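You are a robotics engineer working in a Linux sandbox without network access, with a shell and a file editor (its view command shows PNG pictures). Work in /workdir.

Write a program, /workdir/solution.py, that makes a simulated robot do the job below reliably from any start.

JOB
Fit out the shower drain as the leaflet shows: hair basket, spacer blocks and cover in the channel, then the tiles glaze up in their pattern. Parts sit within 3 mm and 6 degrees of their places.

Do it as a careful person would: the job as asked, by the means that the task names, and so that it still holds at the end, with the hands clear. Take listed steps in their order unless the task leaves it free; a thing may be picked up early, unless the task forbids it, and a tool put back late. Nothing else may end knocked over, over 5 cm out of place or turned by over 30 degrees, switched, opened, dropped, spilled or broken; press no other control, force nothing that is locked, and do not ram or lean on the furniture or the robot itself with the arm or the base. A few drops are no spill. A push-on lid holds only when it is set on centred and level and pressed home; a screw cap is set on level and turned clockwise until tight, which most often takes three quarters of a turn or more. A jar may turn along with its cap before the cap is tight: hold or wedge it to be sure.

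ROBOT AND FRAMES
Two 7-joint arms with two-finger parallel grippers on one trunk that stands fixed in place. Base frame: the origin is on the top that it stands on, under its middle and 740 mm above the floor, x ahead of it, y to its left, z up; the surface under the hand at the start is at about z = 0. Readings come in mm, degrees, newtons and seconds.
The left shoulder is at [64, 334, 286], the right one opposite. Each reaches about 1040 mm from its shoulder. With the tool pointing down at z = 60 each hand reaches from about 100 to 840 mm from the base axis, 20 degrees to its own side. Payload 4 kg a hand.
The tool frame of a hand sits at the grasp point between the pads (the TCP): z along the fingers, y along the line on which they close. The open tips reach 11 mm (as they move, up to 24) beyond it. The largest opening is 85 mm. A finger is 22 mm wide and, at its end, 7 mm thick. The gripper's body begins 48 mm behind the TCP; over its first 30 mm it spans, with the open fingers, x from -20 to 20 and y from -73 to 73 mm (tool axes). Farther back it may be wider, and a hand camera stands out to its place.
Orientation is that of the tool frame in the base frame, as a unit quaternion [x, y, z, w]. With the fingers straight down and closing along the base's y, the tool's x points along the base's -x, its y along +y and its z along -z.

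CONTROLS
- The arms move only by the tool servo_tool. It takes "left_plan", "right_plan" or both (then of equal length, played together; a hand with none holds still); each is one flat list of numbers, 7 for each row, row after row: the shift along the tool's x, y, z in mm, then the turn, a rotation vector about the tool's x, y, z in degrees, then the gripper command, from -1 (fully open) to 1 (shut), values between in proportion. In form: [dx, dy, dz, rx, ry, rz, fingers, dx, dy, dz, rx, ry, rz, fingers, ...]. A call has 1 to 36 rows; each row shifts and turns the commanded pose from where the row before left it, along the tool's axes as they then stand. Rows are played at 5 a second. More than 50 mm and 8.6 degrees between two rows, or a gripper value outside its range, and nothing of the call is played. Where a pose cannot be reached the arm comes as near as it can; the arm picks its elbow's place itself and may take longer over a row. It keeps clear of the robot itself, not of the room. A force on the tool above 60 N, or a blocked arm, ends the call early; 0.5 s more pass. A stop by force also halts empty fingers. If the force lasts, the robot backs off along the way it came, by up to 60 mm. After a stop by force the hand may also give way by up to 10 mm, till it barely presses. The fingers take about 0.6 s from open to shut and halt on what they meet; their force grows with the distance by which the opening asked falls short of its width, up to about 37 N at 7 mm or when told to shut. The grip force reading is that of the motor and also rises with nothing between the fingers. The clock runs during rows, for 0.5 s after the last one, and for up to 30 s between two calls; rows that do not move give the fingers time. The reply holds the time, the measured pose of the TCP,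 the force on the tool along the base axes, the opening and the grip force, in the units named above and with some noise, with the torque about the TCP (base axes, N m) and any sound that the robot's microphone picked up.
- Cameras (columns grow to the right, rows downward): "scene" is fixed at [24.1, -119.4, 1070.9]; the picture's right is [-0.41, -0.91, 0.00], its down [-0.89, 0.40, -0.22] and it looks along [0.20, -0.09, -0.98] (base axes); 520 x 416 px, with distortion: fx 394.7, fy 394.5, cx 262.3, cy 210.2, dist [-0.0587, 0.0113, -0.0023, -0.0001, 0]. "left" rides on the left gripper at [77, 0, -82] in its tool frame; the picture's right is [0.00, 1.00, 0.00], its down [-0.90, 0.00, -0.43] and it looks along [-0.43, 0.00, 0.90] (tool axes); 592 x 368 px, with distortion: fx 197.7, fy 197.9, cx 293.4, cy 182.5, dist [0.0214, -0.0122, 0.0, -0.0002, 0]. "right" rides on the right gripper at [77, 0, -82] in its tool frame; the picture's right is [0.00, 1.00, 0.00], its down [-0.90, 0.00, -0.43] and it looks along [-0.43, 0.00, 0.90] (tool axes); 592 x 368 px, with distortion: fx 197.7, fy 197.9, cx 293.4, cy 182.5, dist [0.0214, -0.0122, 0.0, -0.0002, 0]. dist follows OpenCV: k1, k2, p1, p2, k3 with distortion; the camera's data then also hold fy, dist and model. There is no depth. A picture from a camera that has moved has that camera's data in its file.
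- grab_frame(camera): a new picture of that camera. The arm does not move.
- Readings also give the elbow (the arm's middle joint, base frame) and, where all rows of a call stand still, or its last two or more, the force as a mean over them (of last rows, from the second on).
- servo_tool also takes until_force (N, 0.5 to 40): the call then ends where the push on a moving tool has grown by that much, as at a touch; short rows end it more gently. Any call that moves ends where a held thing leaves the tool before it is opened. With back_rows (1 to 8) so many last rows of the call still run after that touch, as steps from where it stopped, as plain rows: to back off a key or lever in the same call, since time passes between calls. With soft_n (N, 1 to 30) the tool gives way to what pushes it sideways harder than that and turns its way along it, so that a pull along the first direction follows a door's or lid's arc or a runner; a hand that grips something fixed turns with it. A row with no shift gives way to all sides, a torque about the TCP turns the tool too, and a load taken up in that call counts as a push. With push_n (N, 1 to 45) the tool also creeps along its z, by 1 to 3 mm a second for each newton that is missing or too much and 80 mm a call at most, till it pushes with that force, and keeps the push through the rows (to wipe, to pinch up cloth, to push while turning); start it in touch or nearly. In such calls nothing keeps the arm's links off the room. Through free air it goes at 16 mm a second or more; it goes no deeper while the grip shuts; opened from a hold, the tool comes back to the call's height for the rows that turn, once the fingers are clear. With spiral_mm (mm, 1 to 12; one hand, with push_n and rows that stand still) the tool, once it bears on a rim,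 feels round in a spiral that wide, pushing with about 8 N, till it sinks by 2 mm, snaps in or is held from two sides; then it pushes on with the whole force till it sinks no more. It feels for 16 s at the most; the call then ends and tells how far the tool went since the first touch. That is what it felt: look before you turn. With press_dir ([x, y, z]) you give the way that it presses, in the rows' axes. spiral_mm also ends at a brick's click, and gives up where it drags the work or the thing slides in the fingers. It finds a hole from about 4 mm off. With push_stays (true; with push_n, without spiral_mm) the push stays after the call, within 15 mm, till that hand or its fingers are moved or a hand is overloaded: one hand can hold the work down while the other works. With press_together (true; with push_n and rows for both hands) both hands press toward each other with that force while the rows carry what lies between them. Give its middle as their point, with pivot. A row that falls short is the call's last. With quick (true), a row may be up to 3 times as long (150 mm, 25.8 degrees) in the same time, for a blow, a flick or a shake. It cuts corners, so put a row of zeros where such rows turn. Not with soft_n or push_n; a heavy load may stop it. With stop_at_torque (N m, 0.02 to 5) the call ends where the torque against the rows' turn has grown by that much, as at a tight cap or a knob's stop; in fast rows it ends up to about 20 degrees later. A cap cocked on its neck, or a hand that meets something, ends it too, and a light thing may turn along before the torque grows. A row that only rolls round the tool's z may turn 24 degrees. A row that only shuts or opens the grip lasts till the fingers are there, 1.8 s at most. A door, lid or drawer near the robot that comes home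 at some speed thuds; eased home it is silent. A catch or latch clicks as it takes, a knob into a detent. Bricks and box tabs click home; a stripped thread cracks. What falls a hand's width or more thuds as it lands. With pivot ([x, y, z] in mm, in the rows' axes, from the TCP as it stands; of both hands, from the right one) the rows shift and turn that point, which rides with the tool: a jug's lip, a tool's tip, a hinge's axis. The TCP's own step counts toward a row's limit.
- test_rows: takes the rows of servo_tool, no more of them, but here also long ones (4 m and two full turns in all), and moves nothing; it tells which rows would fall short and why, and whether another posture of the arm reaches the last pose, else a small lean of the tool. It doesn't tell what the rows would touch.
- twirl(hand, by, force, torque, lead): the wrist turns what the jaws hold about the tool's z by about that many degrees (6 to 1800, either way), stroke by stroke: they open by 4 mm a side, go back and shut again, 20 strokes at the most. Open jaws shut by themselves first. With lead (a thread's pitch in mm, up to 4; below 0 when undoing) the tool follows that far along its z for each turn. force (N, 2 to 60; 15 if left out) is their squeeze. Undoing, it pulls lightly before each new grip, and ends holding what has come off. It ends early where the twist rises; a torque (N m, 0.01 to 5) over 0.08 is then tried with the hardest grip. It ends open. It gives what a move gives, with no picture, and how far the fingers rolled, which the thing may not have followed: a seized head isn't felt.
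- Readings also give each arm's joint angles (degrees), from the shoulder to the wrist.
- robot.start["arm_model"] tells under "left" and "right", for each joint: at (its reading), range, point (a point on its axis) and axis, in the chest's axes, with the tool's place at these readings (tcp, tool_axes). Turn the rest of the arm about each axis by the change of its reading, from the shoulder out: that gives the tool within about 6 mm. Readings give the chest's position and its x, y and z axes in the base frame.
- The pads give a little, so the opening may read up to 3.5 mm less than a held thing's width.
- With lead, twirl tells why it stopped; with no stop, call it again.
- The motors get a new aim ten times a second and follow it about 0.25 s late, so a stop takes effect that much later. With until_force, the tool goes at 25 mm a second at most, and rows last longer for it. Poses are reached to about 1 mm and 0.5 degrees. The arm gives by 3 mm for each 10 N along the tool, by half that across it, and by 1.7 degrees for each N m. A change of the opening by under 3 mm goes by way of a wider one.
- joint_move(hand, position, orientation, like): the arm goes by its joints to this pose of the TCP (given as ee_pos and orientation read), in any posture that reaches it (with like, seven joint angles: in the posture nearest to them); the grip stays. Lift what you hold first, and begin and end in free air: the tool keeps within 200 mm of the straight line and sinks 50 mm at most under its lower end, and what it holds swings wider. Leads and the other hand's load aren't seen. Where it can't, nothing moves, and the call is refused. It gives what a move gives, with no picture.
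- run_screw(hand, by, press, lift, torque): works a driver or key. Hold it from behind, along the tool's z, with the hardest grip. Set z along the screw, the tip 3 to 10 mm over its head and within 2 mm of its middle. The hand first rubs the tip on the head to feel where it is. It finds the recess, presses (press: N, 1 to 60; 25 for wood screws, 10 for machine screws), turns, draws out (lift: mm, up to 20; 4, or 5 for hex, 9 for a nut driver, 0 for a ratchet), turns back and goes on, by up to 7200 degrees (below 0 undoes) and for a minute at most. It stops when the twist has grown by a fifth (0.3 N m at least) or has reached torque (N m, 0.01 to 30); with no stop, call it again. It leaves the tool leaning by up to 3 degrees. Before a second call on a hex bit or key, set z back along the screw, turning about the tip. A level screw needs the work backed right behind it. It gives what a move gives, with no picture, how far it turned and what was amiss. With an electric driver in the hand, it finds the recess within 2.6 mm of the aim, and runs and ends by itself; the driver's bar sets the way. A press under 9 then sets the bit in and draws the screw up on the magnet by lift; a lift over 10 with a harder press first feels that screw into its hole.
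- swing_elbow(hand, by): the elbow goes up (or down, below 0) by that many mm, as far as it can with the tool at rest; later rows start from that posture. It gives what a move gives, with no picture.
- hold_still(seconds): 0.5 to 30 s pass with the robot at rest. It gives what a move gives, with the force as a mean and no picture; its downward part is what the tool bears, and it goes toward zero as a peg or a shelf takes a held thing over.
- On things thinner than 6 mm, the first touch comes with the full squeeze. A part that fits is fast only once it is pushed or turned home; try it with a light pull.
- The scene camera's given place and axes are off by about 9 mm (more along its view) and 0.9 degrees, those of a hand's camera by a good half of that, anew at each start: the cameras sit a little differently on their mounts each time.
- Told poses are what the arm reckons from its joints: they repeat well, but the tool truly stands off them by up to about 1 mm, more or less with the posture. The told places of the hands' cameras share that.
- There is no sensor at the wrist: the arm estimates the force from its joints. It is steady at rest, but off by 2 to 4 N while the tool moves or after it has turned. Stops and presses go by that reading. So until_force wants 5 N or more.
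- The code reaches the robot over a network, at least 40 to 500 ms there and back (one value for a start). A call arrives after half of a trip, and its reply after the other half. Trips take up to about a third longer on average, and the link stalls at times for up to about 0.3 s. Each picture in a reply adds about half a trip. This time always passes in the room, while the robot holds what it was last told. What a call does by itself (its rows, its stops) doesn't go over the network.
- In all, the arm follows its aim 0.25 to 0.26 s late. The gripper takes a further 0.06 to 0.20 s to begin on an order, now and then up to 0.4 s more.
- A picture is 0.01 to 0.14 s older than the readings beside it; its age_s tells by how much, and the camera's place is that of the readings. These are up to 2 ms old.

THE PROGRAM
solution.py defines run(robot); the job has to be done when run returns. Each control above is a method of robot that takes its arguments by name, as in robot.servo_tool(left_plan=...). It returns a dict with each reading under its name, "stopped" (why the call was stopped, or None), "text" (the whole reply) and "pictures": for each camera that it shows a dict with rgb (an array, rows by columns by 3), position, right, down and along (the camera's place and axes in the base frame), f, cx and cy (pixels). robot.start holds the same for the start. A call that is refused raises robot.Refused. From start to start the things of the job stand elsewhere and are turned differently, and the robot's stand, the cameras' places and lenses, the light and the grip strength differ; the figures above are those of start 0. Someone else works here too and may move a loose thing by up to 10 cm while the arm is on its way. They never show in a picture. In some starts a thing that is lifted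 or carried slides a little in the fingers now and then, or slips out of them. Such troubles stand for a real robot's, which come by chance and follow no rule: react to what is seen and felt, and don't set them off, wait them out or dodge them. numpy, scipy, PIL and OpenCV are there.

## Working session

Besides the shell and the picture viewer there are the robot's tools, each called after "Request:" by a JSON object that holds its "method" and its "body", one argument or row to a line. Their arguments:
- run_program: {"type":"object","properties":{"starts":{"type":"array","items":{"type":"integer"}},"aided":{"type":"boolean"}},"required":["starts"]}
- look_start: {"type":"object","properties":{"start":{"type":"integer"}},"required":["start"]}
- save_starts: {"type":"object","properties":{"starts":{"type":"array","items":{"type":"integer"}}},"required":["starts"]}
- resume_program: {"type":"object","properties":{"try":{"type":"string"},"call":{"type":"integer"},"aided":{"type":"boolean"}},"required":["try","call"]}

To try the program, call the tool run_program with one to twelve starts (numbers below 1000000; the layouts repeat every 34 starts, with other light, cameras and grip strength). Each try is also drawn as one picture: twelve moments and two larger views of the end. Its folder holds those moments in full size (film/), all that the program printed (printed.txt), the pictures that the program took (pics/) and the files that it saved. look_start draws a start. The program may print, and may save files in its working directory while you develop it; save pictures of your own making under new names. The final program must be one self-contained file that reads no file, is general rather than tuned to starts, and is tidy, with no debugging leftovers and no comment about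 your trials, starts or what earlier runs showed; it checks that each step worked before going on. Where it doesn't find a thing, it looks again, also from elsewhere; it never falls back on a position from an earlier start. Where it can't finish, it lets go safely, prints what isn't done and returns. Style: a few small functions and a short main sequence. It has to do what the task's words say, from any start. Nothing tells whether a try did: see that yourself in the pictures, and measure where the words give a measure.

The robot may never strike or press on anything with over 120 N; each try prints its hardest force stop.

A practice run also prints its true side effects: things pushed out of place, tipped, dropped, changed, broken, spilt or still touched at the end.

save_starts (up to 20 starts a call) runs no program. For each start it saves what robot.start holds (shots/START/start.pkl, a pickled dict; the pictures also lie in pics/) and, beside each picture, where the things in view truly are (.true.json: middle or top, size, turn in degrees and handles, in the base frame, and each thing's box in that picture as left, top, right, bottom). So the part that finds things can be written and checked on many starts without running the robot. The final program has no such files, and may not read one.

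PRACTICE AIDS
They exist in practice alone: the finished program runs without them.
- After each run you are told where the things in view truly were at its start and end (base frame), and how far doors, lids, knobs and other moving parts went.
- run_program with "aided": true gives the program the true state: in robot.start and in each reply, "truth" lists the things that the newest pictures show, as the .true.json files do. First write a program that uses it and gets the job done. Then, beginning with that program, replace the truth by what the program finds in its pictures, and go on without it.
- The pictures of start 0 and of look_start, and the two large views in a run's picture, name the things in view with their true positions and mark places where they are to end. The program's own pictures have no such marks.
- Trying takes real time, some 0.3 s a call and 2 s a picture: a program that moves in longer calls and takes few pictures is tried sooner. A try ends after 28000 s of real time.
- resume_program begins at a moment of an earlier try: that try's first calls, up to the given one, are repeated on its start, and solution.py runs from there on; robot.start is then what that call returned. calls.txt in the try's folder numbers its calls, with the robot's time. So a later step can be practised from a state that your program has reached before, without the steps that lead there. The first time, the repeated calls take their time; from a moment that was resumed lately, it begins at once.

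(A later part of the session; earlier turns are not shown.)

Request:
{"method": "run_program", "body": {
  "starts": [4015,4022,4031,3033,3003,4018],
  "aided": true
}}

```text
start 4015: the program ran to its end; ended at 1414 s after 697 calls; force stops 0; side effects: none; picture: runs/026_start4015/film.png
truly, at the start (base frame, mm): hair basket middle [325.0, 124.0, 23.0], turned 60.0 degrees; spacer block middle [107.0, -35.0, 7.0], turned -180.0 degrees; spacer block middle [341.0, 43.0, 7.0], turned 91.0 degrees; drain cover middle [338.0, -194.0, 4.0], turned -91.0 degrees; blue mosaic tile middle [254.0, 162.0, 6.0], turned -77.0 degrees; white mosaic tile middle [98.0, 100.0, 6.0], turned 78.0 degrees; green mosaic tile middle [479.0, 169.0, 6.0], turned 178.0 degrees; green mosaic tile middle [64.0, -174.0, 6.0], turned 12.0 degrees; white mosaic tile middle [157.0, 216.0, 6.0], turned 121.0 degrees; blue mosaic tile middle [266.0, 32.0, 6.0], turned -13.0 degrees; drain leaflet middle [494.0, -93.0, 133.0], turned -90.0 degrees; jet leaflet middle [494.0, 437.0, 133.0], turned -90.0 degrees; chrome trim ring middle [325.0, 347.0, 17.0], turned -90.0 degrees; retainer nut middle [310.0, 437.0, 11.0], turned -90.0 degrees; furred jet nozzle middle [240.0, 312.0, 18.0], turned -90.0 degrees; seat ring middle [310.0, 507.0, 5.0], turned -90.0 degrees
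truly, at the end (base frame, mm): spacer block middle [196.0, -294.0, 53.0], turned -90.0 degrees; drain cover middle [195.0, -184.0, 64.0], turned -90.0 degrees; blue mosaic tile middle [195.0, -61.0, 70.0], turned -90.0 degrees; white mosaic tile middle [194.0, -258.0, 70.0], turned 0.0 degrees; green mosaic tile middle [195.0, -209.0, 70.0], turned 179.0 degrees; green mosaic tile middle [195.0, -159.0, 70.0], turned 90.0 degrees; white mosaic tile middle [196.0, -111.0, 70.0], turned 180.0 degrees; blue mosaic tile middle [194.0, -306.0, 70.0], turned 0.0 degrees; jet leaflet middle [494.0, 437.0, 133.0], turned -90.0 degrees; tall trim bell middle [270.0, -705.0, 18.0], turned -90.0 degrees; chrome trim ring middle [325.0, 347.0, 17.0], turned -90.0 degrees; furred jet nozzle middle [240.0, 312.0, 18.0], turned -90.0 degrees; retainer nut middle [310.0, 437.0, 11.0], turned -90.0 degrees; base ring middle [270.0, -795.0, 4.0], turned -90.0 degrees; white jet nozzle middle [160.0, 312.0, 18.0], turned -90.0 degrees; red cartridge middle [420.0, -720.0, 35.0], turned -90.0 degrees
channel (194.9 -183.4 0.0 | -90.1) views 113 t 1413.7

start 4022: the program ran to its end; ended at 1872 s after 949 calls; force stops 0; side effects: none; picture: runs/026_start4022/film.png
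truly, at the start (base frame, mm): hair basket middle [240.0, 1.0, 23.0], turned 42.0 degrees; spacer block middle [57.0, -428.0, 7.0], turned -99.0 degrees; spacer block middle [156.0, -12.0, 7.0], turned 17.0 degrees; drain cover middle [321.0, -452.0, 4.0], turned 75.0 degrees; blue mosaic tile middle [437.0, -28.0, 6.0], turned 104.0 degrees; white mosaic tile middle [22.0, -123.0, 6.0], turned -175.0 degrees; green mosaic tile middle [341.0, -235.0, 6.0], turned 122.0 degrees; green mosaic tile middle [98.0, -160.0, 6.0], turned 125.0 degrees; white mosaic tile middle [189.0, -142.0, 6.0], turned 64.0 degrees; blue mosaic tile middle [337.0, -6.0, 6.0], turned 53.0 degrees; drain leaflet middle [494.0, -293.0, 133.0], turned -90.0 degrees; jet leaflet middle [494.0, 237.0, 133.0], turned -90.0 degrees; chrome trim ring middle [325.0, 147.0, 17.0], turned -90.0 degrees; furred jet nozzle middle [240.0, 112.0, 18.0], turned -90.0 degrees; retainer nut middle [310.0, 237.0, 11.0], turned -90.0 degrees
truly, at the end (base frame, mm): spacer block middle [196.0, -494.0, 53.0], turned 90.0 degrees; drain cover middle [195.0, -384.0, 64.0], turned 90.0 degrees; blue mosaic tile middle [195.0, -506.0, 70.0], turned 90.0 degrees; white mosaic tile middle [195.0, -457.0, 70.0], turned -180.0 degrees; green mosaic tile middle [195.0, -407.0, 70.0], turned 90.0 degrees; green mosaic tile middle [194.0, -360.0, 70.0], turned 91.0 degrees; white mosaic tile middle [194.0, -311.0, 70.0], turned 90.0 degrees; blue mosaic tile middle [194.0, -261.0, 70.0], turned 0.0 degrees; jet leaflet middle [494.0, 237.0, 133.0], turned -90.0 degrees; retainer nut middle [310.0, 237.0, 11.0], turned -90.0 degrees; seat ring middle [310.0, 307.0, 5.0], turned -90.0 degrees; chrome trim ring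 middle [325.0, 147.0, 17.0], turned -90.0 degrees; red scrap tray middle [190.0, 389.0, 13.0], turned -90.0 degrees; furred jet nozzle middle [240.0, 112.0, 18.0], turned -90.0 degrees
 253.2 TROUBLE the orange spacer block did not go into its place
 790.3 TROUBLE the white tile did not go into its place
1043.4 TROUBLE the white tile is not where it was
channel (194.8 -383.0 0.0 | -89.9) views 154 t 1872.3

start 4031: the program ran to its end; ended at 1317 s after 721 calls; force stops 0; side effects: none; picture: runs/026_start4031/film.png
truly, at the start (base frame, mm): hair basket middle [95.0, -108.0, 23.0], turned -164.0 degrees; spacer block middle [172.0, -290.0, 7.0], turned -149.0 degrees; spacer block middle [439.0, -73.0, 7.0], turned -143.0 degrees; drain cover middle [418.0, -435.0, 4.0], turned 77.0 degrees; blue mosaic tile middle [310.0, 40.0, 6.0], turned 115.0 degrees; white mosaic tile middle [424.0, 35.0, 6.0], turned 128.0 degrees; green mosaic tile middle [407.0, -192.0, 6.0], turned 23.0 degrees; green mosaic tile middle [139.0, 67.0, 6.0], turned 82.0 degrees; white mosaic tile middle [207.0, -163.0, 6.0], turned 74.0 degrees; blue mosaic tile middle [330.0, -70.0, 6.0], turned -131.0 degrees; drain leaflet middle [592.0, -318.0, 133.0], turned -90.0 degrees; tall trim bell middle [370.0, -905.0, 18.0], turned -90.0 degrees; chrome trim ring middle [425.0, 147.0, 17.0], turned -90.0 degrees; red cartridge middle [520.0, -920.0, 35.0], turned -90.0 degrees; furred jet nozzle middle [340.0, 112.0, 18.0], turned -90.0 degrees; lift rod middle [625.0, -920.0, 65.0], turned -90.0 degrees
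truly, at the end (base frame, mm): spacer block middle [295.0, -273.0, 53.0], turned -90.0 degrees; drain cover middle [296.0, -384.0, 64.0], turned 90.0 degrees; blue mosaic tile middle [297.0, -506.0, 70.0], turned 0.0 degrees; white mosaic tile middle [296.0, -457.0, 70.0], turned 0.0 degrees; green mosaic tile middle [296.0, -408.0, 70.0], turned -90.0 degrees; green mosaic tile middle [296.0, -359.0, 70.0], turned 90.0 degrees; white mosaic tile middle [296.0, -311.0, 70.0], turned 0.0 degrees; blue mosaic tile middle [296.0, -262.0, 70.0], turned 180.0 degrees; retainer nut middle [410.0, 237.0, 11.0], turned -90.0 degrees; seat ring middle [410.0, 307.0, 5.0], turned -90.0 degrees; red scrap tray middle [290.0, 389.0, 13.0], turned -90.0 degrees; jet leaflet middle [594.0, 237.0, 133.0], turned -90.0 degrees; chrome trim ring middle [425.0, 147.0, 17.0], turned -90.0 degrees; furred jet nozzle middle [340.0, 112.0, 18.0], turned -90.0 degrees; white jet nozzle middle [260.0, 112.0, 18.0], turned -90.0 degrees
channel (294.9 -382.9 0.0 | -89.9) views 111 t 1317.2

start 3033: the program ran to its end; ended at 1755 s after 941 calls; force stops 0; side effects: none; picture: runs/026_start3033/film.png
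truly, at the start (base frame, mm): hair basket middle [396.0, -141.0, 23.0], turned -113.0 degrees; spacer block middle [228.0, 25.0, 7.0], turned -91.0 degrees; spacer block middle [132.0, -208.0, 7.0], turned -3.0 degrees; drain cover middle [418.0, -355.0, 4.0], turned -95.0 degrees; blue mosaic tile middle [453.0, 41.0, 6.0], turned -58.0 degrees; white mosaic tile middle [180.0, -333.0, 6.0], turned 180.0 degrees; green mosaic tile middle [361.0, -59.0, 6.0], turned -75.0 degrees; green mosaic tile middle [257.0, -56.0, 6.0], turned -17.0 degrees; white mosaic tile middle [305.0, -136.0, 6.0], turned -103.0 degrees; blue mosaic tile middle [362.0, 19.0, 6.0], turned -85.0 degrees; drain leaflet middle [582.0, -289.0, 133.0], turned -90.0 degrees; chrome trim ring middle [425.0, 147.0, 17.0], turned -90.0 degrees; jet leaflet middle [594.0, 237.0, 133.0], turned -90.0 degrees; furred jet nozzle middle [340.0, 112.0, 18.0], turned -90.0 degrees; retainer nut middle [410.0, 237.0, 11.0], turned -90.0 degrees; white jet nozzle middle [260.0, 112.0, 18.0], turned -90.0 degrees
truly, at the end (base frame, mm): spacer block middle [296.0, -494.0, 53.0], turned -90.0 degrees; spacer block middle [295.0, -273.0, 53.0], turned -90.0 degrees; drain cover middle [295.0, -385.0, 64.0], turned -90.0 degrees; blue mosaic tile middle [296.0, -507.0, 70.0], turned 0.0 degrees; white mosaic tile middle [295.0, -458.0, 70.0], turned 0.0 degrees; green mosaic tile middle [295.0, -409.0, 70.0], turned -180.0 degrees; green mosaic tile middle [295.0, -361.0, 70.0], turned 0.0 degrees; white mosaic tile middle [295.0, -311.0, 70.0], turned -90.0 degrees; blue mosaic tile middle [295.0, -262.0, 70.0], turned -180.0 degrees; retainer nut middle [410.0, 237.0, 11.0], turned -90.0 degrees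; seat ring middle [410.0, 307.0, 5.0], turned -90.0 degrees; red scrap tray middle [290.0, 389.0, 13.0], turned -90.0 degrees; jet leaflet middle [594.0, 237.0, 133.0], turned -90.0 degrees; chrome trim ring middle [425.0, 147.0, 17.0], turned -90.0 degrees; furred jet nozzle middle [340.0, 112.0, 18.0], turned -90.0 degrees; white jet nozzle middle [260.0, 112.0, 18.0], turned -90.0 degrees
 691.0 TROUBLE the green tile did not go into its place
 942.8 TROUBLE the green tile did not go into its place
channel (294.8 -383.1 0.0 | -89.8) views 147 t 1755.4

start 3003: the program ran to its end; ended at 1330 s after 688 calls; force stops 0; side effects: none; picture: runs/026_start3003/film.png
truly, at the start (base frame, mm): hair basket middle [205.0, -83.0, 23.0], turned 154.0 degrees; spacer block middle [377.0, -152.0, 7.0], turned 82.0 degrees; spacer block middle [174.0, -168.0, 7.0], turned -173.0 degrees; drain cover middle [391.0, -360.0, 4.0], turned 91.0 degrees; blue mosaic tile middle [379.0, 47.0, 6.0], turned 140.0 degrees; white mosaic tile middle [208.0, 6.0, 6.0], turned -5.0 degrees; green mosaic tile middle [396.0, -94.0, 6.0], turned -171.0 degrees; green mosaic tile middle [320.0, -77.0, 6.0], turned -22.0 degrees; white mosaic tile middle [91.0, -126.0, 6.0], turned 84.0 degrees; blue mosaic tile middle [554.0, -31.0, 6.0], turned -48.0 degrees; drain leaflet middle [546.0, -359.0, 133.0], turned -89.0 degrees; chrome trim ring middle [425.0, 147.0, 17.0], turned -90.0 degrees; furred jet nozzle middle [340.0, 112.0, 18.0], turned -90.0 degrees; jet leaflet middle [594.0, 237.0, 133.0], turned -90.0 degrees; white jet nozzle middle [260.0, 112.0, 18.0], turned -90.0 degrees; lift rod middle [625.0, -920.0, 65.0], turned -90.0 degrees
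truly, at the end (base frame, mm): spacer block middle [296.0, -274.0, 53.0], turned 90.0 degrees; drain cover middle [295.0, -384.0, 64.0], turned 90.0 degrees; blue mosaic tile middle [296.0, -262.0, 70.0], turned 90.0 degrees; white mosaic tile middle [296.0, -311.0, 70.0], turned 0.0 degrees; green mosaic tile middle [296.0, -360.0, 70.0], turned 90.0 degrees; green mosaic tile middle [294.0, -408.0, 70.0], turned 180.0 degrees; white mosaic tile middle [295.0, -458.0, 70.0], turned 180.0 degrees; blue mosaic tile middle [295.0, -505.0, 70.0], turned -90.0 degrees; retainer nut middle [410.0, 237.0, 11.0], turned -90.0 degrees; jet leaflet middle [594.0, 237.0, 133.0], turned -90.0 degrees; chrome trim ring middle [425.0, 147.0, 17.0], turned -90.0 degrees; furred jet nozzle middle [340.0, 112.0, 18.0], turned -90.0 degrees; white jet nozzle middle [260.0, 112.0, 18.0], turned -90.0 degrees
channel (296.0 -383.4 0.0 | -90.0) views 106 t 1329.9

start 4018: the program ran to its end; ended at 1888 s after 989 calls; force stops 0; side effects: none; picture: runs/026_start4018/film.png
truly, at the start (base frame, mm): hair basket middle [190.0, 60.0, 23.0], turned -19.0 degrees; spacer block middle [276.0, 96.0, 7.0], turned 90.0 degrees; spacer block middle [127.0, 129.0, 7.0], turned -7.0 degrees; drain cover middle [380.0, -269.0, 4.0], turned -93.0 degrees; blue mosaic tile middle [359.0, 38.0, 6.0], turned 75.0 degrees; white mosaic tile middle [144.0, -35.0, 6.0], turned 131.0 degrees; green mosaic tile middle [381.0, -64.0, 6.0], turned 87.0 degrees; green mosaic tile middle [226.0, -62.0, 6.0], turned -117.0 degrees; white mosaic tile middle [262.0, 15.0, 6.0], turned -90.0 degrees; blue mosaic tile middle [379.0, 130.0, 6.0], turned -33.0 degrees; drain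 leaflet middle [535.0, -151.0, 133.0], turned -88.0 degrees; furred jet nozzle middle [290.0, 212.0, 18.0], turned -90.0 degrees; chrome trim ring middle [375.0, 247.0, 17.0], turned -90.0 degrees; white jet nozzle middle [210.0, 212.0, 18.0], turned -90.0 degrees; jet leaflet middle [544.0, 337.0, 133.0], turned -90.0 degrees; retainer nut middle [360.0, 337.0, 11.0], turned -90.0 degrees
truly, at the end (base frame, mm): spacer block middle [245.0, -173.0, 53.0], turned 90.0 degrees; spacer block middle [244.0, -394.0, 53.0], turned -90.0 degrees; drain cover middle [246.0, -285.0, 64.0], turned -90.0 degrees; blue mosaic tile middle [246.0, -164.0, 70.0], turned 90.0 degrees; white mosaic tile middle [246.0, -359.0, 70.0], turned 180.0 degrees; green mosaic tile middle [247.0, -262.0, 70.0], turned 90.0 degrees; green mosaic tile middle [246.0, -310.0, 70.0], turned -90.0 degrees; white mosaic tile middle [247.0, -213.0, 70.0], turned -90.0 degrees; blue mosaic tile middle [246.0, -408.0, 70.0], turned -180.0 degrees; jet leaflet middle [544.0, 337.0, 133.0], turned -90.0 degrees; chrome trim ring middle [375.0, 247.0, 17.0], turned -90.0 degrees; retainer nut middle [360.0, 337.0, 11.0], turned -90.0 degrees; furred jet nozzle middle [290.0, 212.0, 18.0], turned -90.0 degrees; seat ring middle [360.0, 407.0, 5.0], turned -90.0 degrees; white jet nozzle middle [210.0, 212.0, 18.0], turned -90.0 degrees; tall trim bell middle [320.0, -805.0, 18.0], turned -90.0 degrees
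 807.4 TROUBLE the white tile did not go into its place
1085.1 TROUBLE the blue tile did not go into its place
1431.1 TROUBLE the cover did not go into its place
1873.7 TROUBLE the cover is nowhere to be seen
Stopped: the cover is nowhere to be seen.
```

```bash
cd /workdir; for d in runs/026_*; do echo $d; grep -E 'TOUCH|FAULT' $d/dbg.txt | cut -c1-130; done
```

```text
runs/026_start3003
 559.2 TOUCH l lean -10 green tile True [0.15 0.15] TRUE [295.0, -359.0, 70.0] 90.0 tilt 0
 681.8 TOUCH r lean 0 green tile True [0.4 0.4] TRUE [294.0, -407.0, 70.0] 180.0 tilt 0
 711.2 FAULT (np.float64(-2.3), 0) up 2.9
 741.4 TOUCH l lean 0 white tile False [3.2 1.4] TRUE [296.0, -312.0, 71.0] 0.0 tilt 4
 878.8 TOUCH l lean 0 white tile True [0.4 0.1] TRUE [296.0, -311.0, 70.0] 0.0 tilt 0
 913.3 FAULT (np.float64(2.3), 0) up 2.2
 946.2 TOUCH l lean -31 white tile False [0.86 2.96] TRUE [295.0, -455.0, 71.0] 180.0 tilt 4
1088.0 TOUCH r lean 0 white tile True [0.3 0.4] TRUE [295.0, -457.0, 70.0] 180.0 tilt 0
1192.3 TOUCH l lean 0 blue tile True [0.2 0.2] TRUE [296.0, -262.0, 70.0] 90.0 tilt 0
1262.7 TOUCH r lean -10 blue tile True [0.35 0.25] TRUE [295.0, -505.0, 70.0] -90.0 tilt 0
runs/026_start3033
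 616.8 TOUCH l lean -10 green tile True [-0.95 -1.05] TRUE [295.0, -360.0, 70.0] 0.0 tilt 0
 806.9 FAULT (0, np.float64(-2.3)) up 4.4
 832.7 TOUCH r lean 0 green tile False [4. 4.] TRUE [293.0, -408.0, 72.0] -89.0 tilt 6
1104.6 TOUCH r lean 17 green tile True [-0.07 -0.07] TRUE [295.0, -408.0, 70.0] -180.0 tilt 0
1192.8 TOUCH l lean 0 white tile True [-0.8 -0.8] TRUE [295.0, -310.0, 70.0] -90.0 tilt 0
1365.4 TOUCH r lean 10 white tile True [-0.05 -0.05] TRUE [295.0, -457.0, 70.0] 0.0 tilt 0
1462.1 TOUCH l lean 0 blue tile True [-1.  -0.8] TRUE [295.0, -262.0, 70.0] -180.0 tilt 0
1540.4 FAULT (np.float64(2.3), 0) up 4.4
1566.0 TOUCH r lean -10 blue tile False [0.95 3.75] TRUE [296.0, -509.0, 72.0] 0.0 tilt 6
1707.3 TOUCH r lean 10 blue tile True [-0.25 -0.05] TRUE [296.0, -507.0, 70.0] 0.0 tilt 0
runs/026_start4015
 490.1 TOUCH l lean 0 green tile True [0. 0.] TRUE [195.0, -159.0, 70.0] 90.0 tilt 0
 568.4 FAULT (np.float64(-2.3), 0) up 3.2
 598.5 TOUCH l lean 0 green tile False [3.1 1.2] TRUE [195.0, -211.0, 71.0] 179.0 tilt 4
 745.4 TOUCH l lean 0 green tile True [0. 0.] TRUE [195.0, -209.0, 70.0] 179.0 tilt 0
 857.6 TOUCH r lean 0 white tile True [0. 0.] TRUE [196.0, -111.0, 70.0] 179.0 tilt 0
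 928.8 TOUCH l lean 10 white tile True [0.05 0.25] TRUE [194.0, -258.0, 70.0] 0.0 tilt 0
 991.0 TOUCH r lean 0 blue tile True [-0.1  0.1] TRUE [196.0, -61.0, 70.0] -90.0 tilt 0
1023.8 FAULT (0, np.float64(-2.3)) up 4.3
1052.9 TOUCH l lean 0 blue tile False [3.9 3.9] TRUE [197.0, -308.0, 72.0] 0.0 tilt 6
1207.5 TOUCH l lean 0 blue tile True [0.1 0.2] TRUE [194.0, -307.0, 70.0] 0.0 tilt 0
runs/026_start4018
 496.6 TOUCH l lean 0 green tile True [0.3 0.1] TRUE [246.0, -259.0, 70.0] 90.0 tilt 0
 518.4 FAULT (0, np.float64(-2.3)) up 4.6
 544.0 TOUCH l lean 0 green tile False [4. 4.] TRUE [247.0, -308.0, 72.0] -91.0 tilt 6
 672.9 TOUCH l lean 0 green tile True [0.3 0.2] TRUE [246.0, -309.0, 70.0] -90.0 tilt 0
 735.2 TOUCH l lean 0 white tile True [0.2 0.2] TRUE [246.0, -211.0, 70.0] -90.0 tilt 0
 965.8 TOUCH l lean -10 white tile True [0.15 0.05] TRUE [245.0, -358.0, 70.0] 180.0 tilt 0
1067.3 TOUCH l lean 0 blue tile True [0.2 0.1] TRUE [246.0, -162.0, 70.0] 90.0 tilt 0
1197.5 FAULT (np.float64(2.3), 0) up 3.1
1224.8 TOUCH l lean -17 blue tile False [0.73 2.93] TRUE [245.0, -404.0, 71.0] 179.0 tilt 4
1357.8 TOUCH l lean -17 blue tile True [0.13 0.33] TRUE [245.0, -407.0, 70.0] 180.0 tilt 0
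runs/026_start4022
 669.4 TOUCH l lean -10 green tile True [-0.15  0.05] TRUE [195.0, -359.0, 70.0] 91.0 tilt 0
 721.6 TOUCH l lean -17 green tile True [0.03 0.03] TRUE [196.0, -408.0, 70.0] 90.0 tilt 0
 746.8 FAULT (0, np.float64(2.3)) up 7.3
 772.6 TOUCH l lean 0 white tile False [3.8 3.9] TRUE [193.0, -310.0, 72.0] 90.0 tilt 6
1024.5 TOUCH l lean 0 white tile True [0.  0.2] TRUE [197.0, -311.0, 70.0] 89.0 tilt 0
1220.3 FAULT (np.float64(2.3), 0) up 5.8
1247.9 TOUCH r lean 17 white tile False [0.73 2.83] TRUE [195.0, -452.0, 71.0] -90.0 tilt 4
1409.3 TOUCH r lean 17 white tile True [0.23 0.13] TRUE [196.0, -456.0, 70.0] 180.0 tilt 0
1505.0 TOUCH l lean 0 blue tile True [0. 0.] TRUE [197.0, -261.0, 70.0] 0.0 tilt 0
1654.8 TOUCH r lean -10 blue tile True [0.05 0.15] TRUE [195.0, -505.0, 70.0] 89.0 tilt 0
runs/026_start4031
 580.7 TOUCH r lean 0 green tile True [0. 0.] TRUE [295.0, -359.0, 70.0] 90.0 tilt 0
 634.1 TOUCH r lean 0 green tile True [-0.2 -0.3] TRUE [296.0, -407.0, 70.0] -90.0 tilt 0
 731.2 TOUCH l lean 0 white tile True [-0.1  0.1] TRUE [296.0, -311.0, 70.0] 0.0 tilt 0
 762.4 FAULT (np.float64(2.3), 0) up 3.3
 789.3 TOUCH r lean 0 white tile False [1.1 2.8] TRUE [296.0, -455.0, 71.0] 0.0 tilt 4
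 937.3 TOUCH r lean 0 white tile True [-0.1  0. ] TRUE [296.0, -456.0, 70.0] 0.0 tilt 0
1030.7 TOUCH l lean 0 blue tile True [0.2 0. ] TRUE [296.0, -262.0, 70.0] 180.0 tilt 0
1104.0 FAULT (0, np.float64(-2.3)) up 4.2
1130.4 TOUCH r lean 0 blue tile False [3.7 3.6] TRUE [298.0, -506.0, 72.0] 0.0 tilt 6
1267.0 TOUCH r lean 0 blue tile True [-0.1  0.1] TRUE [297.0, -506.0, 70.0] 0.0 tilt 0
```

```bash
cd /workdir; grep -v '^ *[0-9.]*     [lr] ' runs/026_start4018/dbg.txt | grep -v SEAT | awk '$1>330' | grep -E 'cover|TROUBLE|TRY|CONFIRM|ROUTE|SWING' | cut -c1-190
```

```text
found cover (379.8 -268.1 0.0 | 87.3)
 357.3  v31,32,33,34 l cover True (379.1 -269.1 0.0 | 87.1) d [-1.02  0.67 -0.17] [0.59 0.54 0.74 0.56  nan] TRUE [380.0, -269.0, 4.0] -93.0 tilt 0
 357.3 PLAN cover (379.1 -269.1 0.0 | 87.1) -> (244.7 -283.1 60.0 | 89.9) left tilt 0 lean 0 cost 2.8 53 seat doubt 0
 371.8  v35 l cover True (379.4 -269.1 0.0 | 87.2) d [ 0.   -0.31  0.09] [0.74 0.47  nan 0.51  nan] TRUE [380.0, -269.0, 4.0] -93.0 tilt 0
 375.8  v36 l cover True (379.5 -269.1 0.0 | 87.3) d [ 0.   -0.07  0.02] [ nan 0.59  nan 0.82  nan] TRUE [380.0, -269.0, 4.0] -93.0 tilt 0
 384.6  v37 held cover (244.7 -283.2 100.3 | 90.0) dx [0. 0. 0.] TRUE [245.0, -283.0, 104.0] -90.0 tilt 0
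 391.9 TRY 1 l cover up 0.2 gauge [-0.22  0.1   0.13]
 395.6  v38 l cover True (244.6 -283.3 60.0 | 89.8) d [ 0.   -0.04 -0.19] [ nan 0.6   nan 0.82  nan] TRUE [245.0, -283.0, 64.0] -90.0 tilt 0
 440.0  v39,40,41,42 l cover True (244.7 -283.2 60.0 | 89.5) d [ 0.03 -0.12 -0.34] [0.81 0.68 0.75 0.77  nan] TRUE [245.0, -283.0, 64.0] -90.0 tilt 0
 475.4 TRY 1 l green tile up 1.4 gauge [ 0.04 -0.25  0.37]
 570.0 TRY 1 l green tile up 1.5 gauge [ 0.08 -0.48 -0.18]
 619.2  v55,56,57,58 l cover True (244.9 -283.7 60.0 | 89.5) d [-0.42 -0.2   0.02] [0.85 0.7  0.73 0.73  nan] TRUE [245.0, -283.0, 64.0] -90.0 tilt 0
 652.0 TRY 1 l green tile up 1.3 gauge [-0.51 -0.31  0.19]
 702.2 TRY 1 l white tile up 3.2 gauge [-0.6  -0.2   0.19]
 708.3 TRY 2 l white tile up 6.3 gauge [ 1.3   0.98 -0.38]
 714.3 TRY 3 l white tile up 3.3 gauge [-0.53 -0.54  0.11]
 779.8  v67,68,69,70 l cover True (245.1 -284.3 60.0 | 89.6) d [-0.66 -0.21  0.07] [0.77 0.76 0.74 0.79  nan] TRUE [245.0, -284.0, 64.0] -90.0 tilt 0
 807.4 TROUBLE the white tile did not go into its place
 893.1  v78 CONFIRM white tile (142.0 -34.5 0.0 | -41.6) () True
 920.5 TRY 1 l white tile up 6.4 gauge [-0.38 -0.29  0.21]
 926.4 TRY 2 l white tile up 6.7 gauge [ 0.76 -0.74  0.2 ]
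 932.8 TRY 3 l white tile up 4.6 gauge [-1.82 -0.96  0.36]
 937.9 TRY 4 l white tile up 9.0 gauge [ 0.38  1.08 -0.14]
 944.0 TRY 5 l white tile up 4.5 gauge [-1.89 -0.1   0.21]
1010.6  v83,84,85,86 l cover True (245.4 -284.4 60.0 | 89.6) d [-0.04 -0.26  0.08] [0.77 0.81 0.75 0.87  nan] TRUE [245.0, -284.0, 64.0] -90.0 tilt 0
1046.2 TRY 1 l blue tile up 1.3 gauge [ 0.14  0.13 -0.12]
1085.1 TROUBLE the blue tile did not go into its place
1171.4  v98 CONFIRM blue tile (377.2 131.6 0.0 | -33.4) () True
1254.6 TRY 1 l blue tile up 1.3 gauge [-0.81 -0.11  0.28]
1303.9  v107,108,109,110 l cover True (245.5 -284.5 60.0 | 89.5) d [-0.17 -0.11 -0.18] [0.61 0.85 0.73 0.85  nan] TRUE [245.0, -284.0, 64.0] -90.0 tilt 0
1336.5 TRY 1 l blue tile up 1.3 gauge [-0.26  0.54 -0.03]
1404.5  v115,116,117,118 r cover True (245.7 -284.6 60.0 | 89.7) d [-0.02 -0.21  0.25] [0.74 0.89 0.92 0.96  nan] TRUE [246.0, -284.0, 64.0] -90.0 tilt 0
1404.5 PLAN cover (245.7 -284.6 60.0 | 89.7) -> (245.0 -282.9 60.0 | 90.1) left tilt -10 lean 10 cost 4.4 53 seat doubt 0
1424.2  v119 l cover True (245.5 -284.6 60.0 | 89.6) d [ 0.    0.25 -0.07] [ nan 0.96  nan 0.94  nan] TRUE [246.0, -284.0, 64.0] -90.0 tilt 0
1425.7  v120 l cover True (245.8 -284.6 60.0 | 89.6) d [ 0.   -0.33 -0.06] [ nan 0.89  nan 0.83  nan] TRUE [246.0, -284.0, 64.0] -90.0 tilt 0
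1431.1 TROUBLE the cover did not go into its place
1612.2  v137 CONFIRM cover (242.3 -284.6 56.9 | -90.0) () False
1643.7  v140 CONFIRM cover (248.1 -236.5 73.8 | -90.2) () False
1670.0  v143 CONFIRM cover (247.7 -334.1 71.3 | -90.0) () False
1797.1  v156 CONFIRM cover (245.4 -285.5 69.5 | -89.9) () False
1833.9  v159 CONFIRM cover (247.4 -334.3 71.9 | -89.8) () False
1873.7  v162 CONFIRM cover (245.1 -236.0 71.3 | -89.9) () False
1873.7 TROUBLE the cover is nowhere to be seen
Stopped: the cover is nowhere to be seen. Not done: cover.
```

```bash
cd /workdir; awk '$1>=1400 && $1<=1440' runs/026_start4018/dbg.txt | cut -c1-220; echo; awk '$1>=1078 && $1<=1087' runs/026_start4018/dbg.txt | cut -c1-220; echo; for d in runs/026_* runs/024_*; do echo $d; grep -E 'SEAT cover' $d/dbg.txt | awk '{$1=$1};1' | cut -c1-80 | uniq -f1 | tail -3;  done
```

```text
1404.5  v115,116,117,118 r cover True (245.7 -284.6 60.0 | 89.7) d [-0.02 -0.21  0.25] [0.74 0.89 0.92 0.96  nan] TRUE [246.0, -284.0, 64.0] -90.0 tilt 0
1404.5  v115,116,117,118 r green tile True (246.2 -260.4 64.0 | 90.0) d [-1.72 -0.76  0.29] [0.94 0.65 0.94 0.86  nan] TRUE [246.0, -261.0, 70.0] 90.0 tilt 0
1404.5  v115,116,117,118 r green tile True (246.0 -308.4 64.0 | 89.4) d [-0.06 -0.93 -0.17] [0.95 0.9  0.95 0.84  nan] TRUE [246.0, -309.0, 70.0] -90.0 tilt 0
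1404.5  v115,116,117,118 r white tile True (246.7 -211.7 64.0 | 89.7) d [-0.37 -0.65  0.14] [0.96 0.89 0.96 0.93  nan] TRUE [247.0, -212.0, 70.0] -90.0 tilt 0
1404.5  v115,116,117,118 r white tile True (245.3 -357.2 64.0 | 89.9) d [-0.46 -1.07  0.26] [0.8  0.71 0.91 0.57  nan] TRUE [245.0, -358.0, 70.0] 179.0 tilt 0
1404.5  v115,116,117,118 r blue tile True (246.1 -162.0 64.0 | 90.3) d [-0.38 -0.74  0.77] [0.85 0.83 0.76 0.69  nan] TRUE [246.0, -162.0, 70.0] 90.0 tilt 0
1404.5  v115,116,117,118 r blue tile True (244.8 -406.7 64.0 | 89.6) d [ 2.1  -0.17 -0.22] [0.84 0.79 0.82 0.9   nan] TRUE [245.0, -407.0, 70.0] 180.0 tilt 0
1404.5 SEAT green tile True [-0.34 -0.35  0.  ] yaw 0.3 tip 0.0
1404.5 SEAT green tile True [ 0.68 -0.46  0.  ] yaw -0.3 tip 0.0
1404.5 SEAT white tile True [-0.61 -0.63  0.  ] yaw -0.0 tip 0.0
1404.5 SEAT white tile True [0.82 0.04 0.  ] yaw 0.2 tip 0.0
1404.5 SEAT blue tile True [0.08 0.18 0.  ] yaw 0.6 tip 0.0
1404.5 SEAT blue tile True [0.36 0.25 0.  ] yaw -0.1 tip 0.0
1404.5 SEAT cover False [ 1.67  0.74 -0.  ] yaw -0.4 tip 0.0
1404.5 SEAT cover False [ 1.67  0.74 -0.  ] yaw -0.4 tip 0.0
1404.5 PLAN cover (245.7 -284.6 60.0 | 89.7) -> (245.0 -282.9 60.0 | 90.1) left tilt -10 lean 10 cost 4.4 53 seat doubt 0
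1407.1     l ok  [340.  300.3 400. ] miss [0.  0.3 0. ] op 63.2 F [1.7 0.6 1.4]  
1424.2  v119 l cover True (245.5 -284.6 60.0 | 89.6) d [ 0.    0.25 -0.07] [ nan 0.96  nan 0.94  nan] TRUE [246.0, -284.0, 64.0] -90.0 tilt 0
1425.7     l ok  [ 245.9 -283.8  106.2] miss [ 0.29 -0.4  -0.26] op 62.8 F [1.  0.  1.7]  G
1425.7  v120 l cover True (245.8 -284.6 60.0 | 89.6) d [ 0.   -0.33 -0.06] [ nan 0.89  nan 0.83  nan] TRUE [246.0, -284.0, 64.0] -90.0 tilt 0
1427.0     l ok  [ 245.3 -283.4   93.4] miss [-0.28 -0.24 -0.34] op 63.2 F [ 0.3 -0.6  0.1]  G
1428.2     l ok  [ 245.7 -283.6   84.4] miss [-0.29 -0.33 -0.4 ] op 62.8 F [-0.6  0.6  0.3]  G
1429.8     l ok  [ 245.3 -283.6   84.7] miss [-0.69 -0.33 -0.1 ] op 53.2 F [-2.4  0.  -0.6]  
1431.1     l ok  [ 245.7 -283.9  124.8] miss [ 0.4 -0.3  0.1] op 42.8 F [ 0.4  0.3 -2.2]  
1431.1 TROUBLE the cover did not go into its place
1432.2     l NO  [ 245.5 -284.   127.4] miss [-0.2  -0.1  -0.27] op 43.2 F [ 0.4  1.3 -2.3] stopped in row 1 (left hand): the held thing left the tool; the commanded pose is now the  
1437.4     l ok  [ 245.5 -283.8  127.1] miss [ 0.   0.2 -0.3] op 85.2 F [ 0.   1.2 -2.4]  

1078.9     l ok  [377.1 131.3  48.8] miss [ 0.68 -0.01 -0.35] op 54.8 F [-0.1  1.5  1.8]  G
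1078.9  v92 l blue tile True (379.4 130.1 0.0 | 145.9) d [-1.06 -0.6   0.58] [0.89 0.86 0.84 0.79  nan] TRUE [379.0, 130.0, 6.0] -33.0 tilt 0
1080.2     l ok  [377.1 131.4  35.8] miss [ 0.02  0.01 -0.91] op 54.8 F [ 2.2 -1.2 -0.4]  G
1081.4     l ok  [378.  131.   27.5] miss [ 0.46 -0.39 -0.6 ] op 54.8 F [-0.3  0.5 -0.7]  G
1083.0     l ok  [378.  130.9  27.8] miss [ 0.46 -0.49 -0.3 ] op 45.2 F [-0.5  0.4 -0.5]  
1085.1     l NO  [378.3 131.1  98.8] miss [  0.3   0.2 -29. ] op 34.8 F [-1.7  0.9 -0.4] stopped in row 8 (left hand): the held thing left the tool; the commanded pose is now the  
1085.1 TROUBLE the blue tile did not go into its place
1086.1     l ok  [377.6 131.3 127. ] miss [-0.7   0.2  -0.75] op 34.8 F [-1.7  1.5 -1. ]  

runs/026_start3003
500.7 SEAT cover True [ 0.15 -0.19 0. ] yaw -0.3 tip 0.0
1319.0 SEAT cover True [0.82 0.25 0. ] yaw -0.4 tip 0.0
runs/026_start3033
502.9 SEAT cover False [-1.42 -0.02 0. ] yaw 0.1 tip 0.0
564.5 SEAT cover True [ 0.44 -0.06 0. ] yaw 0.2 tip 0.0
1746.9 SEAT cover True [1.02 0.35 0. ] yaw 0.2 tip 0.0
runs/026_start4015
1256.4 SEAT cover False [1.86 0.24 0. ] yaw -0.4 tip 0.0
1341.9 SEAT cover True [ 0.68 -0.11 0. ] yaw -0.2 tip 0.0
1396.9 SEAT cover True [ 1.03 -0.24 0. ] yaw -0.3 tip 0.0
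runs/026_start4018
440.0 SEAT cover True [0.18 0.05 0. ] yaw -0.4 tip 0.0
1404.5 SEAT cover False [ 1.67 0.74 -0. ] yaw -0.4 tip 0.0
runs/026_start4022
1749.2 SEAT cover False [-0.64 0.98 0. ] yaw -0.6 tip 0.0
1816.5 SEAT cover True [ 0.55 -0. 0. ] yaw 0.3 tip 0.0
1861.6 SEAT cover True [ 0.26 -0.27 0. ] yaw 0.3 tip 0.0
runs/026_start4031
522.8 SEAT cover True [0.02 0.36 0. ] yaw -0.1 tip 0.0
1308.5 SEAT cover True [0.5 0.71 0. ] yaw -0.1 tip 0.0
runs/024_start3003
525.5 SEAT cover True [-0.3 0.13 0. ] yaw -0.4 tip 0.0
942.8 SEAT cover False [0.83 1.14 0. ] yaw -0.5 tip 0.0
1024.3 SEAT cover True [1.14 0.63 0. ] yaw 0.2 tip 0.0
runs/024_start3006
560.7 SEAT cover True [ 0.05 -0.1 0. ] yaw 0.1 tip 0.0
943.9 SEAT cover True [ 0.96 -0.23 0. ] yaw 0.1 tip 0.0
runs/024_start3021
1277.4 SEAT cover False [-1.45 -0.98 0. ] yaw -1.3 tip 0.0
1329.8 SEAT cover False [-2.24 -1.75 0. ] yaw -1.2 tip 0.0
1406.2 SEAT cover True [0.48 0.31 0. ] yaw 0.2 tip 0.0
runs/024_start3024
1160.3 SEAT cover False [2.05 0.46 0. ] yaw -0.3 tip 0.0
1210.2 SEAT cover False [2.91 1.61 0. ] yaw -0.6 tip 0.0
1284.3 SEAT cover True [0.64 0.9 0. ] yaw 0.0 tip 0.0
runs/024_start3030
496.2 SEAT cover False [0.68 0.65 0. ] yaw -0.3 tip 0.0
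576.0 SEAT cover True [0.49 0.84 0. ] yaw -0.1 tip 0.0
1052.5 SEAT cover True [0.79 1.03 0. ] yaw 0.1 tip 0.0
runs/024_start3033
513.4 SEAT cover True [ 0.2 -0.09 0. ] yaw -0.1 tip 0.0
1549.1 SEAT cover False [2.33 1.32 0. ] yaw 0.1 tip 0.0
1616.9 SEAT cover True [0.65 0.3 0. ] yaw 0.5 tip 0.0
```

```bash
cd /workdir; awk '$1>=696 && $1<=716' runs/026_start4018/dbg.txt | cut -c1-170; echo; awk '$1>=915 && $1<=950' runs/026_start4018/dbg.txt | cut -c1-150 | head -24
```

```text
 696.1  v65 held white tile (245.6 -210.9 100.3 | 89.6) dx [-0.46 -0.01 -0.  ] TRUE [246.0, -211.0, 102.0] -90.0 tilt 0
 697.9     l ok  [ 245.6 -210.3  103.6] miss [-0.02 -0.07  0.61] op 44.8 F [0.3 0.4 0.4]  G
 699.5     l ok  [ 245.8 -210.4   94.2] miss [ 0.22 -0.05 -0.07] op 44.8 F [ 0.1  0.3 -1. ]  G
 701.2     l NO  [ 245.8 -210.7   92.1] miss [ 0.38 -0.33  9.25] op 44.8 F [0.1 0.  0.9] stopped in row 6 (left hand): the force on the tool changed by as much as was ask
 702.2     l ok  [ 245.8 -211.    92. ] miss [ 0.  -0.3  2.4] op 44.8 F [-0.4  0.8  3.6]  G
 702.2 TRY 1 l white tile up 3.2 gauge [-0.6  -0.2   0.19]
 703.6     l ok  [ 245.6 -211.1  103.4] miss [-0.2 -0.1  0.2] op 44.8 F [-0.1 -0.4 -1.6]  
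 704.4     l ok  [ 246.  -209.1  103.2] miss [0.28 0.03 0.14] op 44.8 F [-0.6 -0.8 -0.7]  G
 706.0     l ok  [ 244.5 -209.    95.3] miss [-0.88  0.22  0.7 ] op 44.8 F [0.  0.8 2. ]  G
 707.3     l NO  [ 244.5 -209.1   95.2] miss [-1.7   0.25 12.89] op 44.8 F [0.  0.3 0.8] stopped in row 4 (left hand): the force on the tool changed by as much as was ask
 708.3     l ok  [ 244.6 -209.2   95.1] miss [ 0.1 -0.1  2.4] op 44.8 F [-0.3  1.1  3.9]  G
 708.3 TRY 2 l white tile up 6.3 gauge [ 1.3   0.98 -0.38]
 709.4     l ok  [ 244.6 -209.1  103.1] miss [ 0.   0.1 -0.1] op 44.8 F [ 0.3  0.1 -1.8]  
 710.2     l ok  [ 245.3 -209.8  103.6] miss [-0.27  0.67  0.33] op 44.8 F [ 0.   0.3 -1. ]  G
 711.7     l ok  [ 245.7 -210.5   94. ] miss [-0.05  0.37 -0.47] op 44.8 F [ 0.3 -0.1  1.6]  G
 713.3     l NO  [ 246.  -210.7   92.1] miss [ 0.39 -0.04  8.97] op 44.8 F [ 0.5  0.4 -0.3] stopped in row 5 (left hand): the force on the tool changed by as much as was 
 714.3     l ok  [ 246.1 -210.9   92.1] miss [ 0.1 -0.2  2.5] op 44.8 F [-0.3  0.9  3.5]  G
 714.3 TRY 3 l white tile up 3.3 gauge [-0.53 -0.54  0.11]
 715.0     l ok  [ 246.1 -210.9   92.1] miss [0. 0. 0.] op 44.8 F [-0.2 -0.1  0.5]  

 916.5     l ok  [ 244.7 -355.4  105.5] miss [ 0.36 -0.25 -0.25] op 44.8 F [ 1.2 -0.8 -0.4]  G
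 918.0     l ok  [ 244.6 -354.8   97.8] miss [0.28 0.06 0.73] op 44.8 F [ 0.1 -0.2 -0.1]  G
 919.5     l NO  [ 244.7 -354.9   97.5] miss [ 0.33  0.19 13.01] op 44.8 F [0.1 0.9 0.8] stopped in row 5 (left hand): the force on the tool changed b
 920.5     l ok  [ 244.8 -355.3   97.4] miss [ 0.1 -0.4  2.4] op 44.8 F [-0.1  1.3  3.3]  G
 920.5 TRY 1 l white tile up 6.4 gauge [-0.38 -0.29  0.21]
 921.7     l ok  [ 244.8 -355.2  105.4] miss [0.  0.1 0. ] op 44.8 F [-0.1 -0.7 -1.5]  
 922.4     l ok  [ 244.  -354.   105.4] miss [-0.58 -0.09  0.01] op 44.8 F [-0.5  0.   0.1]  G
 924.1     l ok  [ 245.2 -354.    97.7] miss [ 0.21 -0.22  0.81] op 44.8 F [-0.2  0.6  2.7]  G
 925.5     l NO  [ 245.  -353.8   97.7] miss [ 0.57 -0.11 13.27] op 44.8 F [-0.1  0.6  1. ] stopped in row 4 (left hand): the force on the tool change
 926.4     l ok  [ 245.3 -354.2   97.7] miss [ 0.3 -0.4  2.5] op 44.8 F [-0.3  1.3  3. ]  G
 926.4 TRY 2 l white tile up 6.7 gauge [ 0.76 -0.74  0.2 ]
 927.8     l ok  [ 245.  -353.5  104.6] miss [-0.3  0.7 -0.8] op 44.8 F [-0.2  0.  -1.6]  
 928.5     l ok  [ 244.8 -356.4  105.1] miss [ 0.03  0.33 -0.85] op 44.8 F [ 0.9  0.2 -0.3]  G
 930.1     l ok  [ 245.  -356.7   97.6] miss [ 0.45 -0.22  0.11] op 44.8 F [0.2 0.5 1.1]  G
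 931.9     l NO  [ 245.3 -356.4   95.7] miss [ 1.05 -0.32 10.78] op 44.8 F [-0.3 -0.3  0.7] stopped in row 6 (left hand): the force on the tool change
 932.8     l ok  [ 245.5 -356.7   95.6] miss [ 0.2 -0.3  2.4] op 44.8 F [-0.2  0.8  2.6]  G
 932.8 TRY 3 l white tile up 4.6 gauge [-1.82 -0.96  0.36]
 934.2     l ok  [ 244.8 -356.9  105.4] miss [-0.7 -0.2  0. ] op 44.8 F [-0.2 -0.5 -1.8]  
 935.0     l ok  [ 242.9 -355.6  105. ] miss [-0.96 -0.7  -0.4 ] op 44.8 F [ 0.5 -0.6 -0.5]  G
 937.0     l NO  [ 243.5 -354.3  100.1] miss [-0.55  0.24  2.93] op 44.8 F [-0.5  0.3  2.2] stopped in row 5 (left hand): the force on the tool change
 937.9     l ok  [ 243.6 -354.6  100. ] miss [ 0.1 -0.3  2.4] op 44.8 F [0.  0.8 2.9]  G
 937.9 TRY 4 l white tile up 9.0 gauge [ 0.38  1.08 -0.14]
 938.9     l ok  [ 243.2 -355.3  105. ] miss [-0.4 -0.7 -0.4] op 44.8 F [-0.5  0.1 -1.3]  
 939.8     l ok  [ 244.6 -355.8  105. ] miss [-0.24 -0.05 -0.68] op 44.8 F [ 0.4  0.  -1.1]  G
```

```bash
cd /workdir; awk '$1>=1256 && $1<=1305' runs/026_start4015/dbg.txt | grep -vE 'tile' | cut -c1-150; grep -hE 'PLAN cover \([0-9.]+ -?[0-9.]+ 60' runs/02[46]_*/dbg.txt | cut -c1-120
```

```text
1256.4  v97,98,99,100 l cover True (195.1 -185.3 60.0 | 89.5) d [0.06 0.09 0.04] [0.68 0.93 0.67 0.96  nan] TRUE [195.0, -185.0, 64.0] -90.0 tilt 0
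1256.4 SEAT cover False [1.86 0.24 0.  ] yaw -0.4 tip 0.0
1256.4 SEAT cover False [1.86 0.24 0.  ] yaw -0.4 tip 0.0
1256.4 PLAN cover (195.1 -185.3 60.0 | 89.5) -> (194.9 -183.4 60.0 | 89.9) left tilt -10 lean 10 cost 4.4 53 seat doubt 0
1259.0     l ok  [ 193.8 -306.2  154. ] miss [ 0.03 -0.16  0.06] op 63.2 F [-0.3 -0.6 -3.9]  
1270.7  v101 l cover True (195.7 -185.3 60.0 | 89.8) d [-0.   -0.56  0.24] [ nan 0.92  nan 0.97  nan] TRUE [195.0, -185.0, 64.0] -90.0 tilt 0
1272.7     l ok  [ 195.3 -184.7  106.5] miss [-0.28 -0.38 -0.31] op 63.2 F [-0.5  0.3  1.6]  G
1272.7  v102 l cover True (195.4 -185.3 60.0 | 89.9) d [-0.    0.27  0.07] [ nan 0.87  nan 0.96  nan] TRUE [195.0, -185.0, 64.0] -90.0 tilt 0
1274.4     l ok  [ 195.4 -184.3   93.7] miss [-0.23 -0.42 -0.08] op 63.2 F [-1.3  0.3 -0.2]  G
1276.0     l ok  [ 194.9 -184.1   83.7] miss [-0.69 -0.25 -0.92] op 63.2 F [-1.4  0.2 -0.7]  G
1277.7     l ok  [ 195.2 -184.1   85. ] miss [-0.39 -0.25  0.38] op 53.4 F [-0.7  2.1  2. ]  
1279.3     l ok  [ 195.1 -184.2  124.6] miss [-0.1 -0.1 -0.4] op 53.4 F [-0.3  0.9 -7. ]  
1281.2  v103 held cover (195.3 -182.9 99.8 | 89.9) dx [-0. -0.  0.] TRUE [195.0, -183.0, 104.0] -90.0 tilt 0
1283.7     l ok  [ 195.  -182.4   97.5] miss [0.39 0.14 0.36] op 53.4 F [-0.9  1.8 -4.1]  G
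1285.5     l ok  [ 195.  -181.5   88.2] miss [ 0.37  0.84 -0.05] op 53.4 F [-0.9 -0.3 -5.6]  G
1287.5     l NO  [ 194.8 -182.4   85. ] miss [0.17 0.42 5.97] op 53.4 F [ 0.8  0.7 -5.8] stopped in row 7 (left hand): the force on the tool changed b
1288.8     l NO  [ 194.7 -182.3   85.1] miss [-0.1  0.1  2.6] op 53.4 F [-0.1 -0.8 -5. ] stopped in row 2 (left hand): the force on the tool changed b
1288.8 TRY 1 l cover up 0.1 gauge [-0.03  0.23 -0.02]
1289.7     l ok  [ 194.7 -182.7   85.2] miss [ 0.  -0.4  0.1] op 53.4 F [ 0.3 -0.6 -6.1]  
1291.3     l ok  [ 195.1 -182.3   85.2] miss [0.4 0.  0.1] op 60.8 F [0.7 0.3 0.4]  
1293.0     l ok  [ 195.1 -181.9  110.5] miss [0.  0.4 0.3] op 60.8 F [ 0.5  0.  -1.1]  
1293.0  v104 l cover True (195.1 -183.4 60.0 | 89.9) d [ 0.   -0.42 -0.06] [ nan 0.86  nan 0.96  nan] TRUE [195.0, -184.0, 64.0] -90.0 tilt 0
1294.4     l ok  [ 194.9 -181.5  123.8] miss [-0.2   0.4  -0.66] op 60.8 F [ 0.4 -1.1 -0.9]  
1298.9     l ok  [ 195.  -181.6  123.5] miss [-0.1   0.3  -0.96] op 85.0 F [ 0.8  0.1 -1.4]  
 942.8 PLAN cover (297.0 -384.3 60.0 | 89.4) -> (295.9 -383.5 60.0 | 89.9) left tilt -10 lean 10 cost 4.7 53 seat doubt 
1277.4 PLAN cover (294.2 -381.6 60.0 | 88.8) -> (295.2 -383.1 60.0 | 90.1) left tilt -10 lean 10 cost 4.7 53 seat doubt 
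1329.8 PLAN cover (293.4 -380.9 60.0 | 88.9) -> (295.2 -383.1 60.0 | 90.1) left tilt -10 lean 10 cost 4.7 53 seat doubt 
1160.3 PLAN cover (294.6 -384.8 60.0 | 89.8) -> (294.1 -382.7 60.0 | 90.1) left tilt -10 lean 10 cost 4.7 53 seat doubt 
1210.2 PLAN cover (295.7 -385.6 60.0 | 89.5) -> (294.1 -382.7 60.0 | 90.1) left tilt -10 lean 10 cost 4.7 53 seat doubt 
 496.2 PLAN cover (295.6 -484.3 60.0 | 89.7) -> (294.9 -483.6 60.0 | 89.9) right tilt 10 lean 10 cost 4.9 53 seat doubt 
 447.4 PLAN cover (294.7 -383.1 60.0 | 89.5) -> (294.3 -382.2 60.0 | 90.0) left tilt -10 lean 10 cost 4.7 53 seat doubt 
1549.1 PLAN cover (296.0 -385.1 60.0 | 90.0) -> (294.7 -382.7 60.0 | 89.9) right tilt 10 lean 10 cost 5.4 53 seat doubt 
 459.0 PLAN cover (295.4 -382.4 60.0 | 90.4) -> (294.8 -383.1 60.0 | 90.2) left tilt -10 lean 10 cost 4.7 53 seat doubt 
 502.9 PLAN cover (294.8 -381.7 60.0 | 90.2) -> (294.8 -383.1 60.0 | 90.2) left tilt -10 lean 10 cost 4.7 53 seat doubt 
1256.4 PLAN cover (195.1 -185.3 60.0 | 89.5) -> (194.9 -183.4 60.0 | 89.9) left tilt -10 lean 10 cost 4.4 53 seat doubt 
1404.5 PLAN cover (245.7 -284.6 60.0 | 89.7) -> (245.0 -282.9 60.0 | 90.1) left tilt -10 lean 10 cost 4.4 53 seat doubt 
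1699.1 PLAN cover (196.1 -382.7 60.0 | 89.6) -> (194.8 -383.0 60.0 | 90.1) left tilt -10 lean 10 cost 4.4 53 seat doubt 
1749.2 PLAN cover (195.8 -382.3 60.0 | 89.4) -> (194.8 -383.0 60.0 | 90.1) left tilt -10 lean 10 cost 4.4 53 seat doubt 
```

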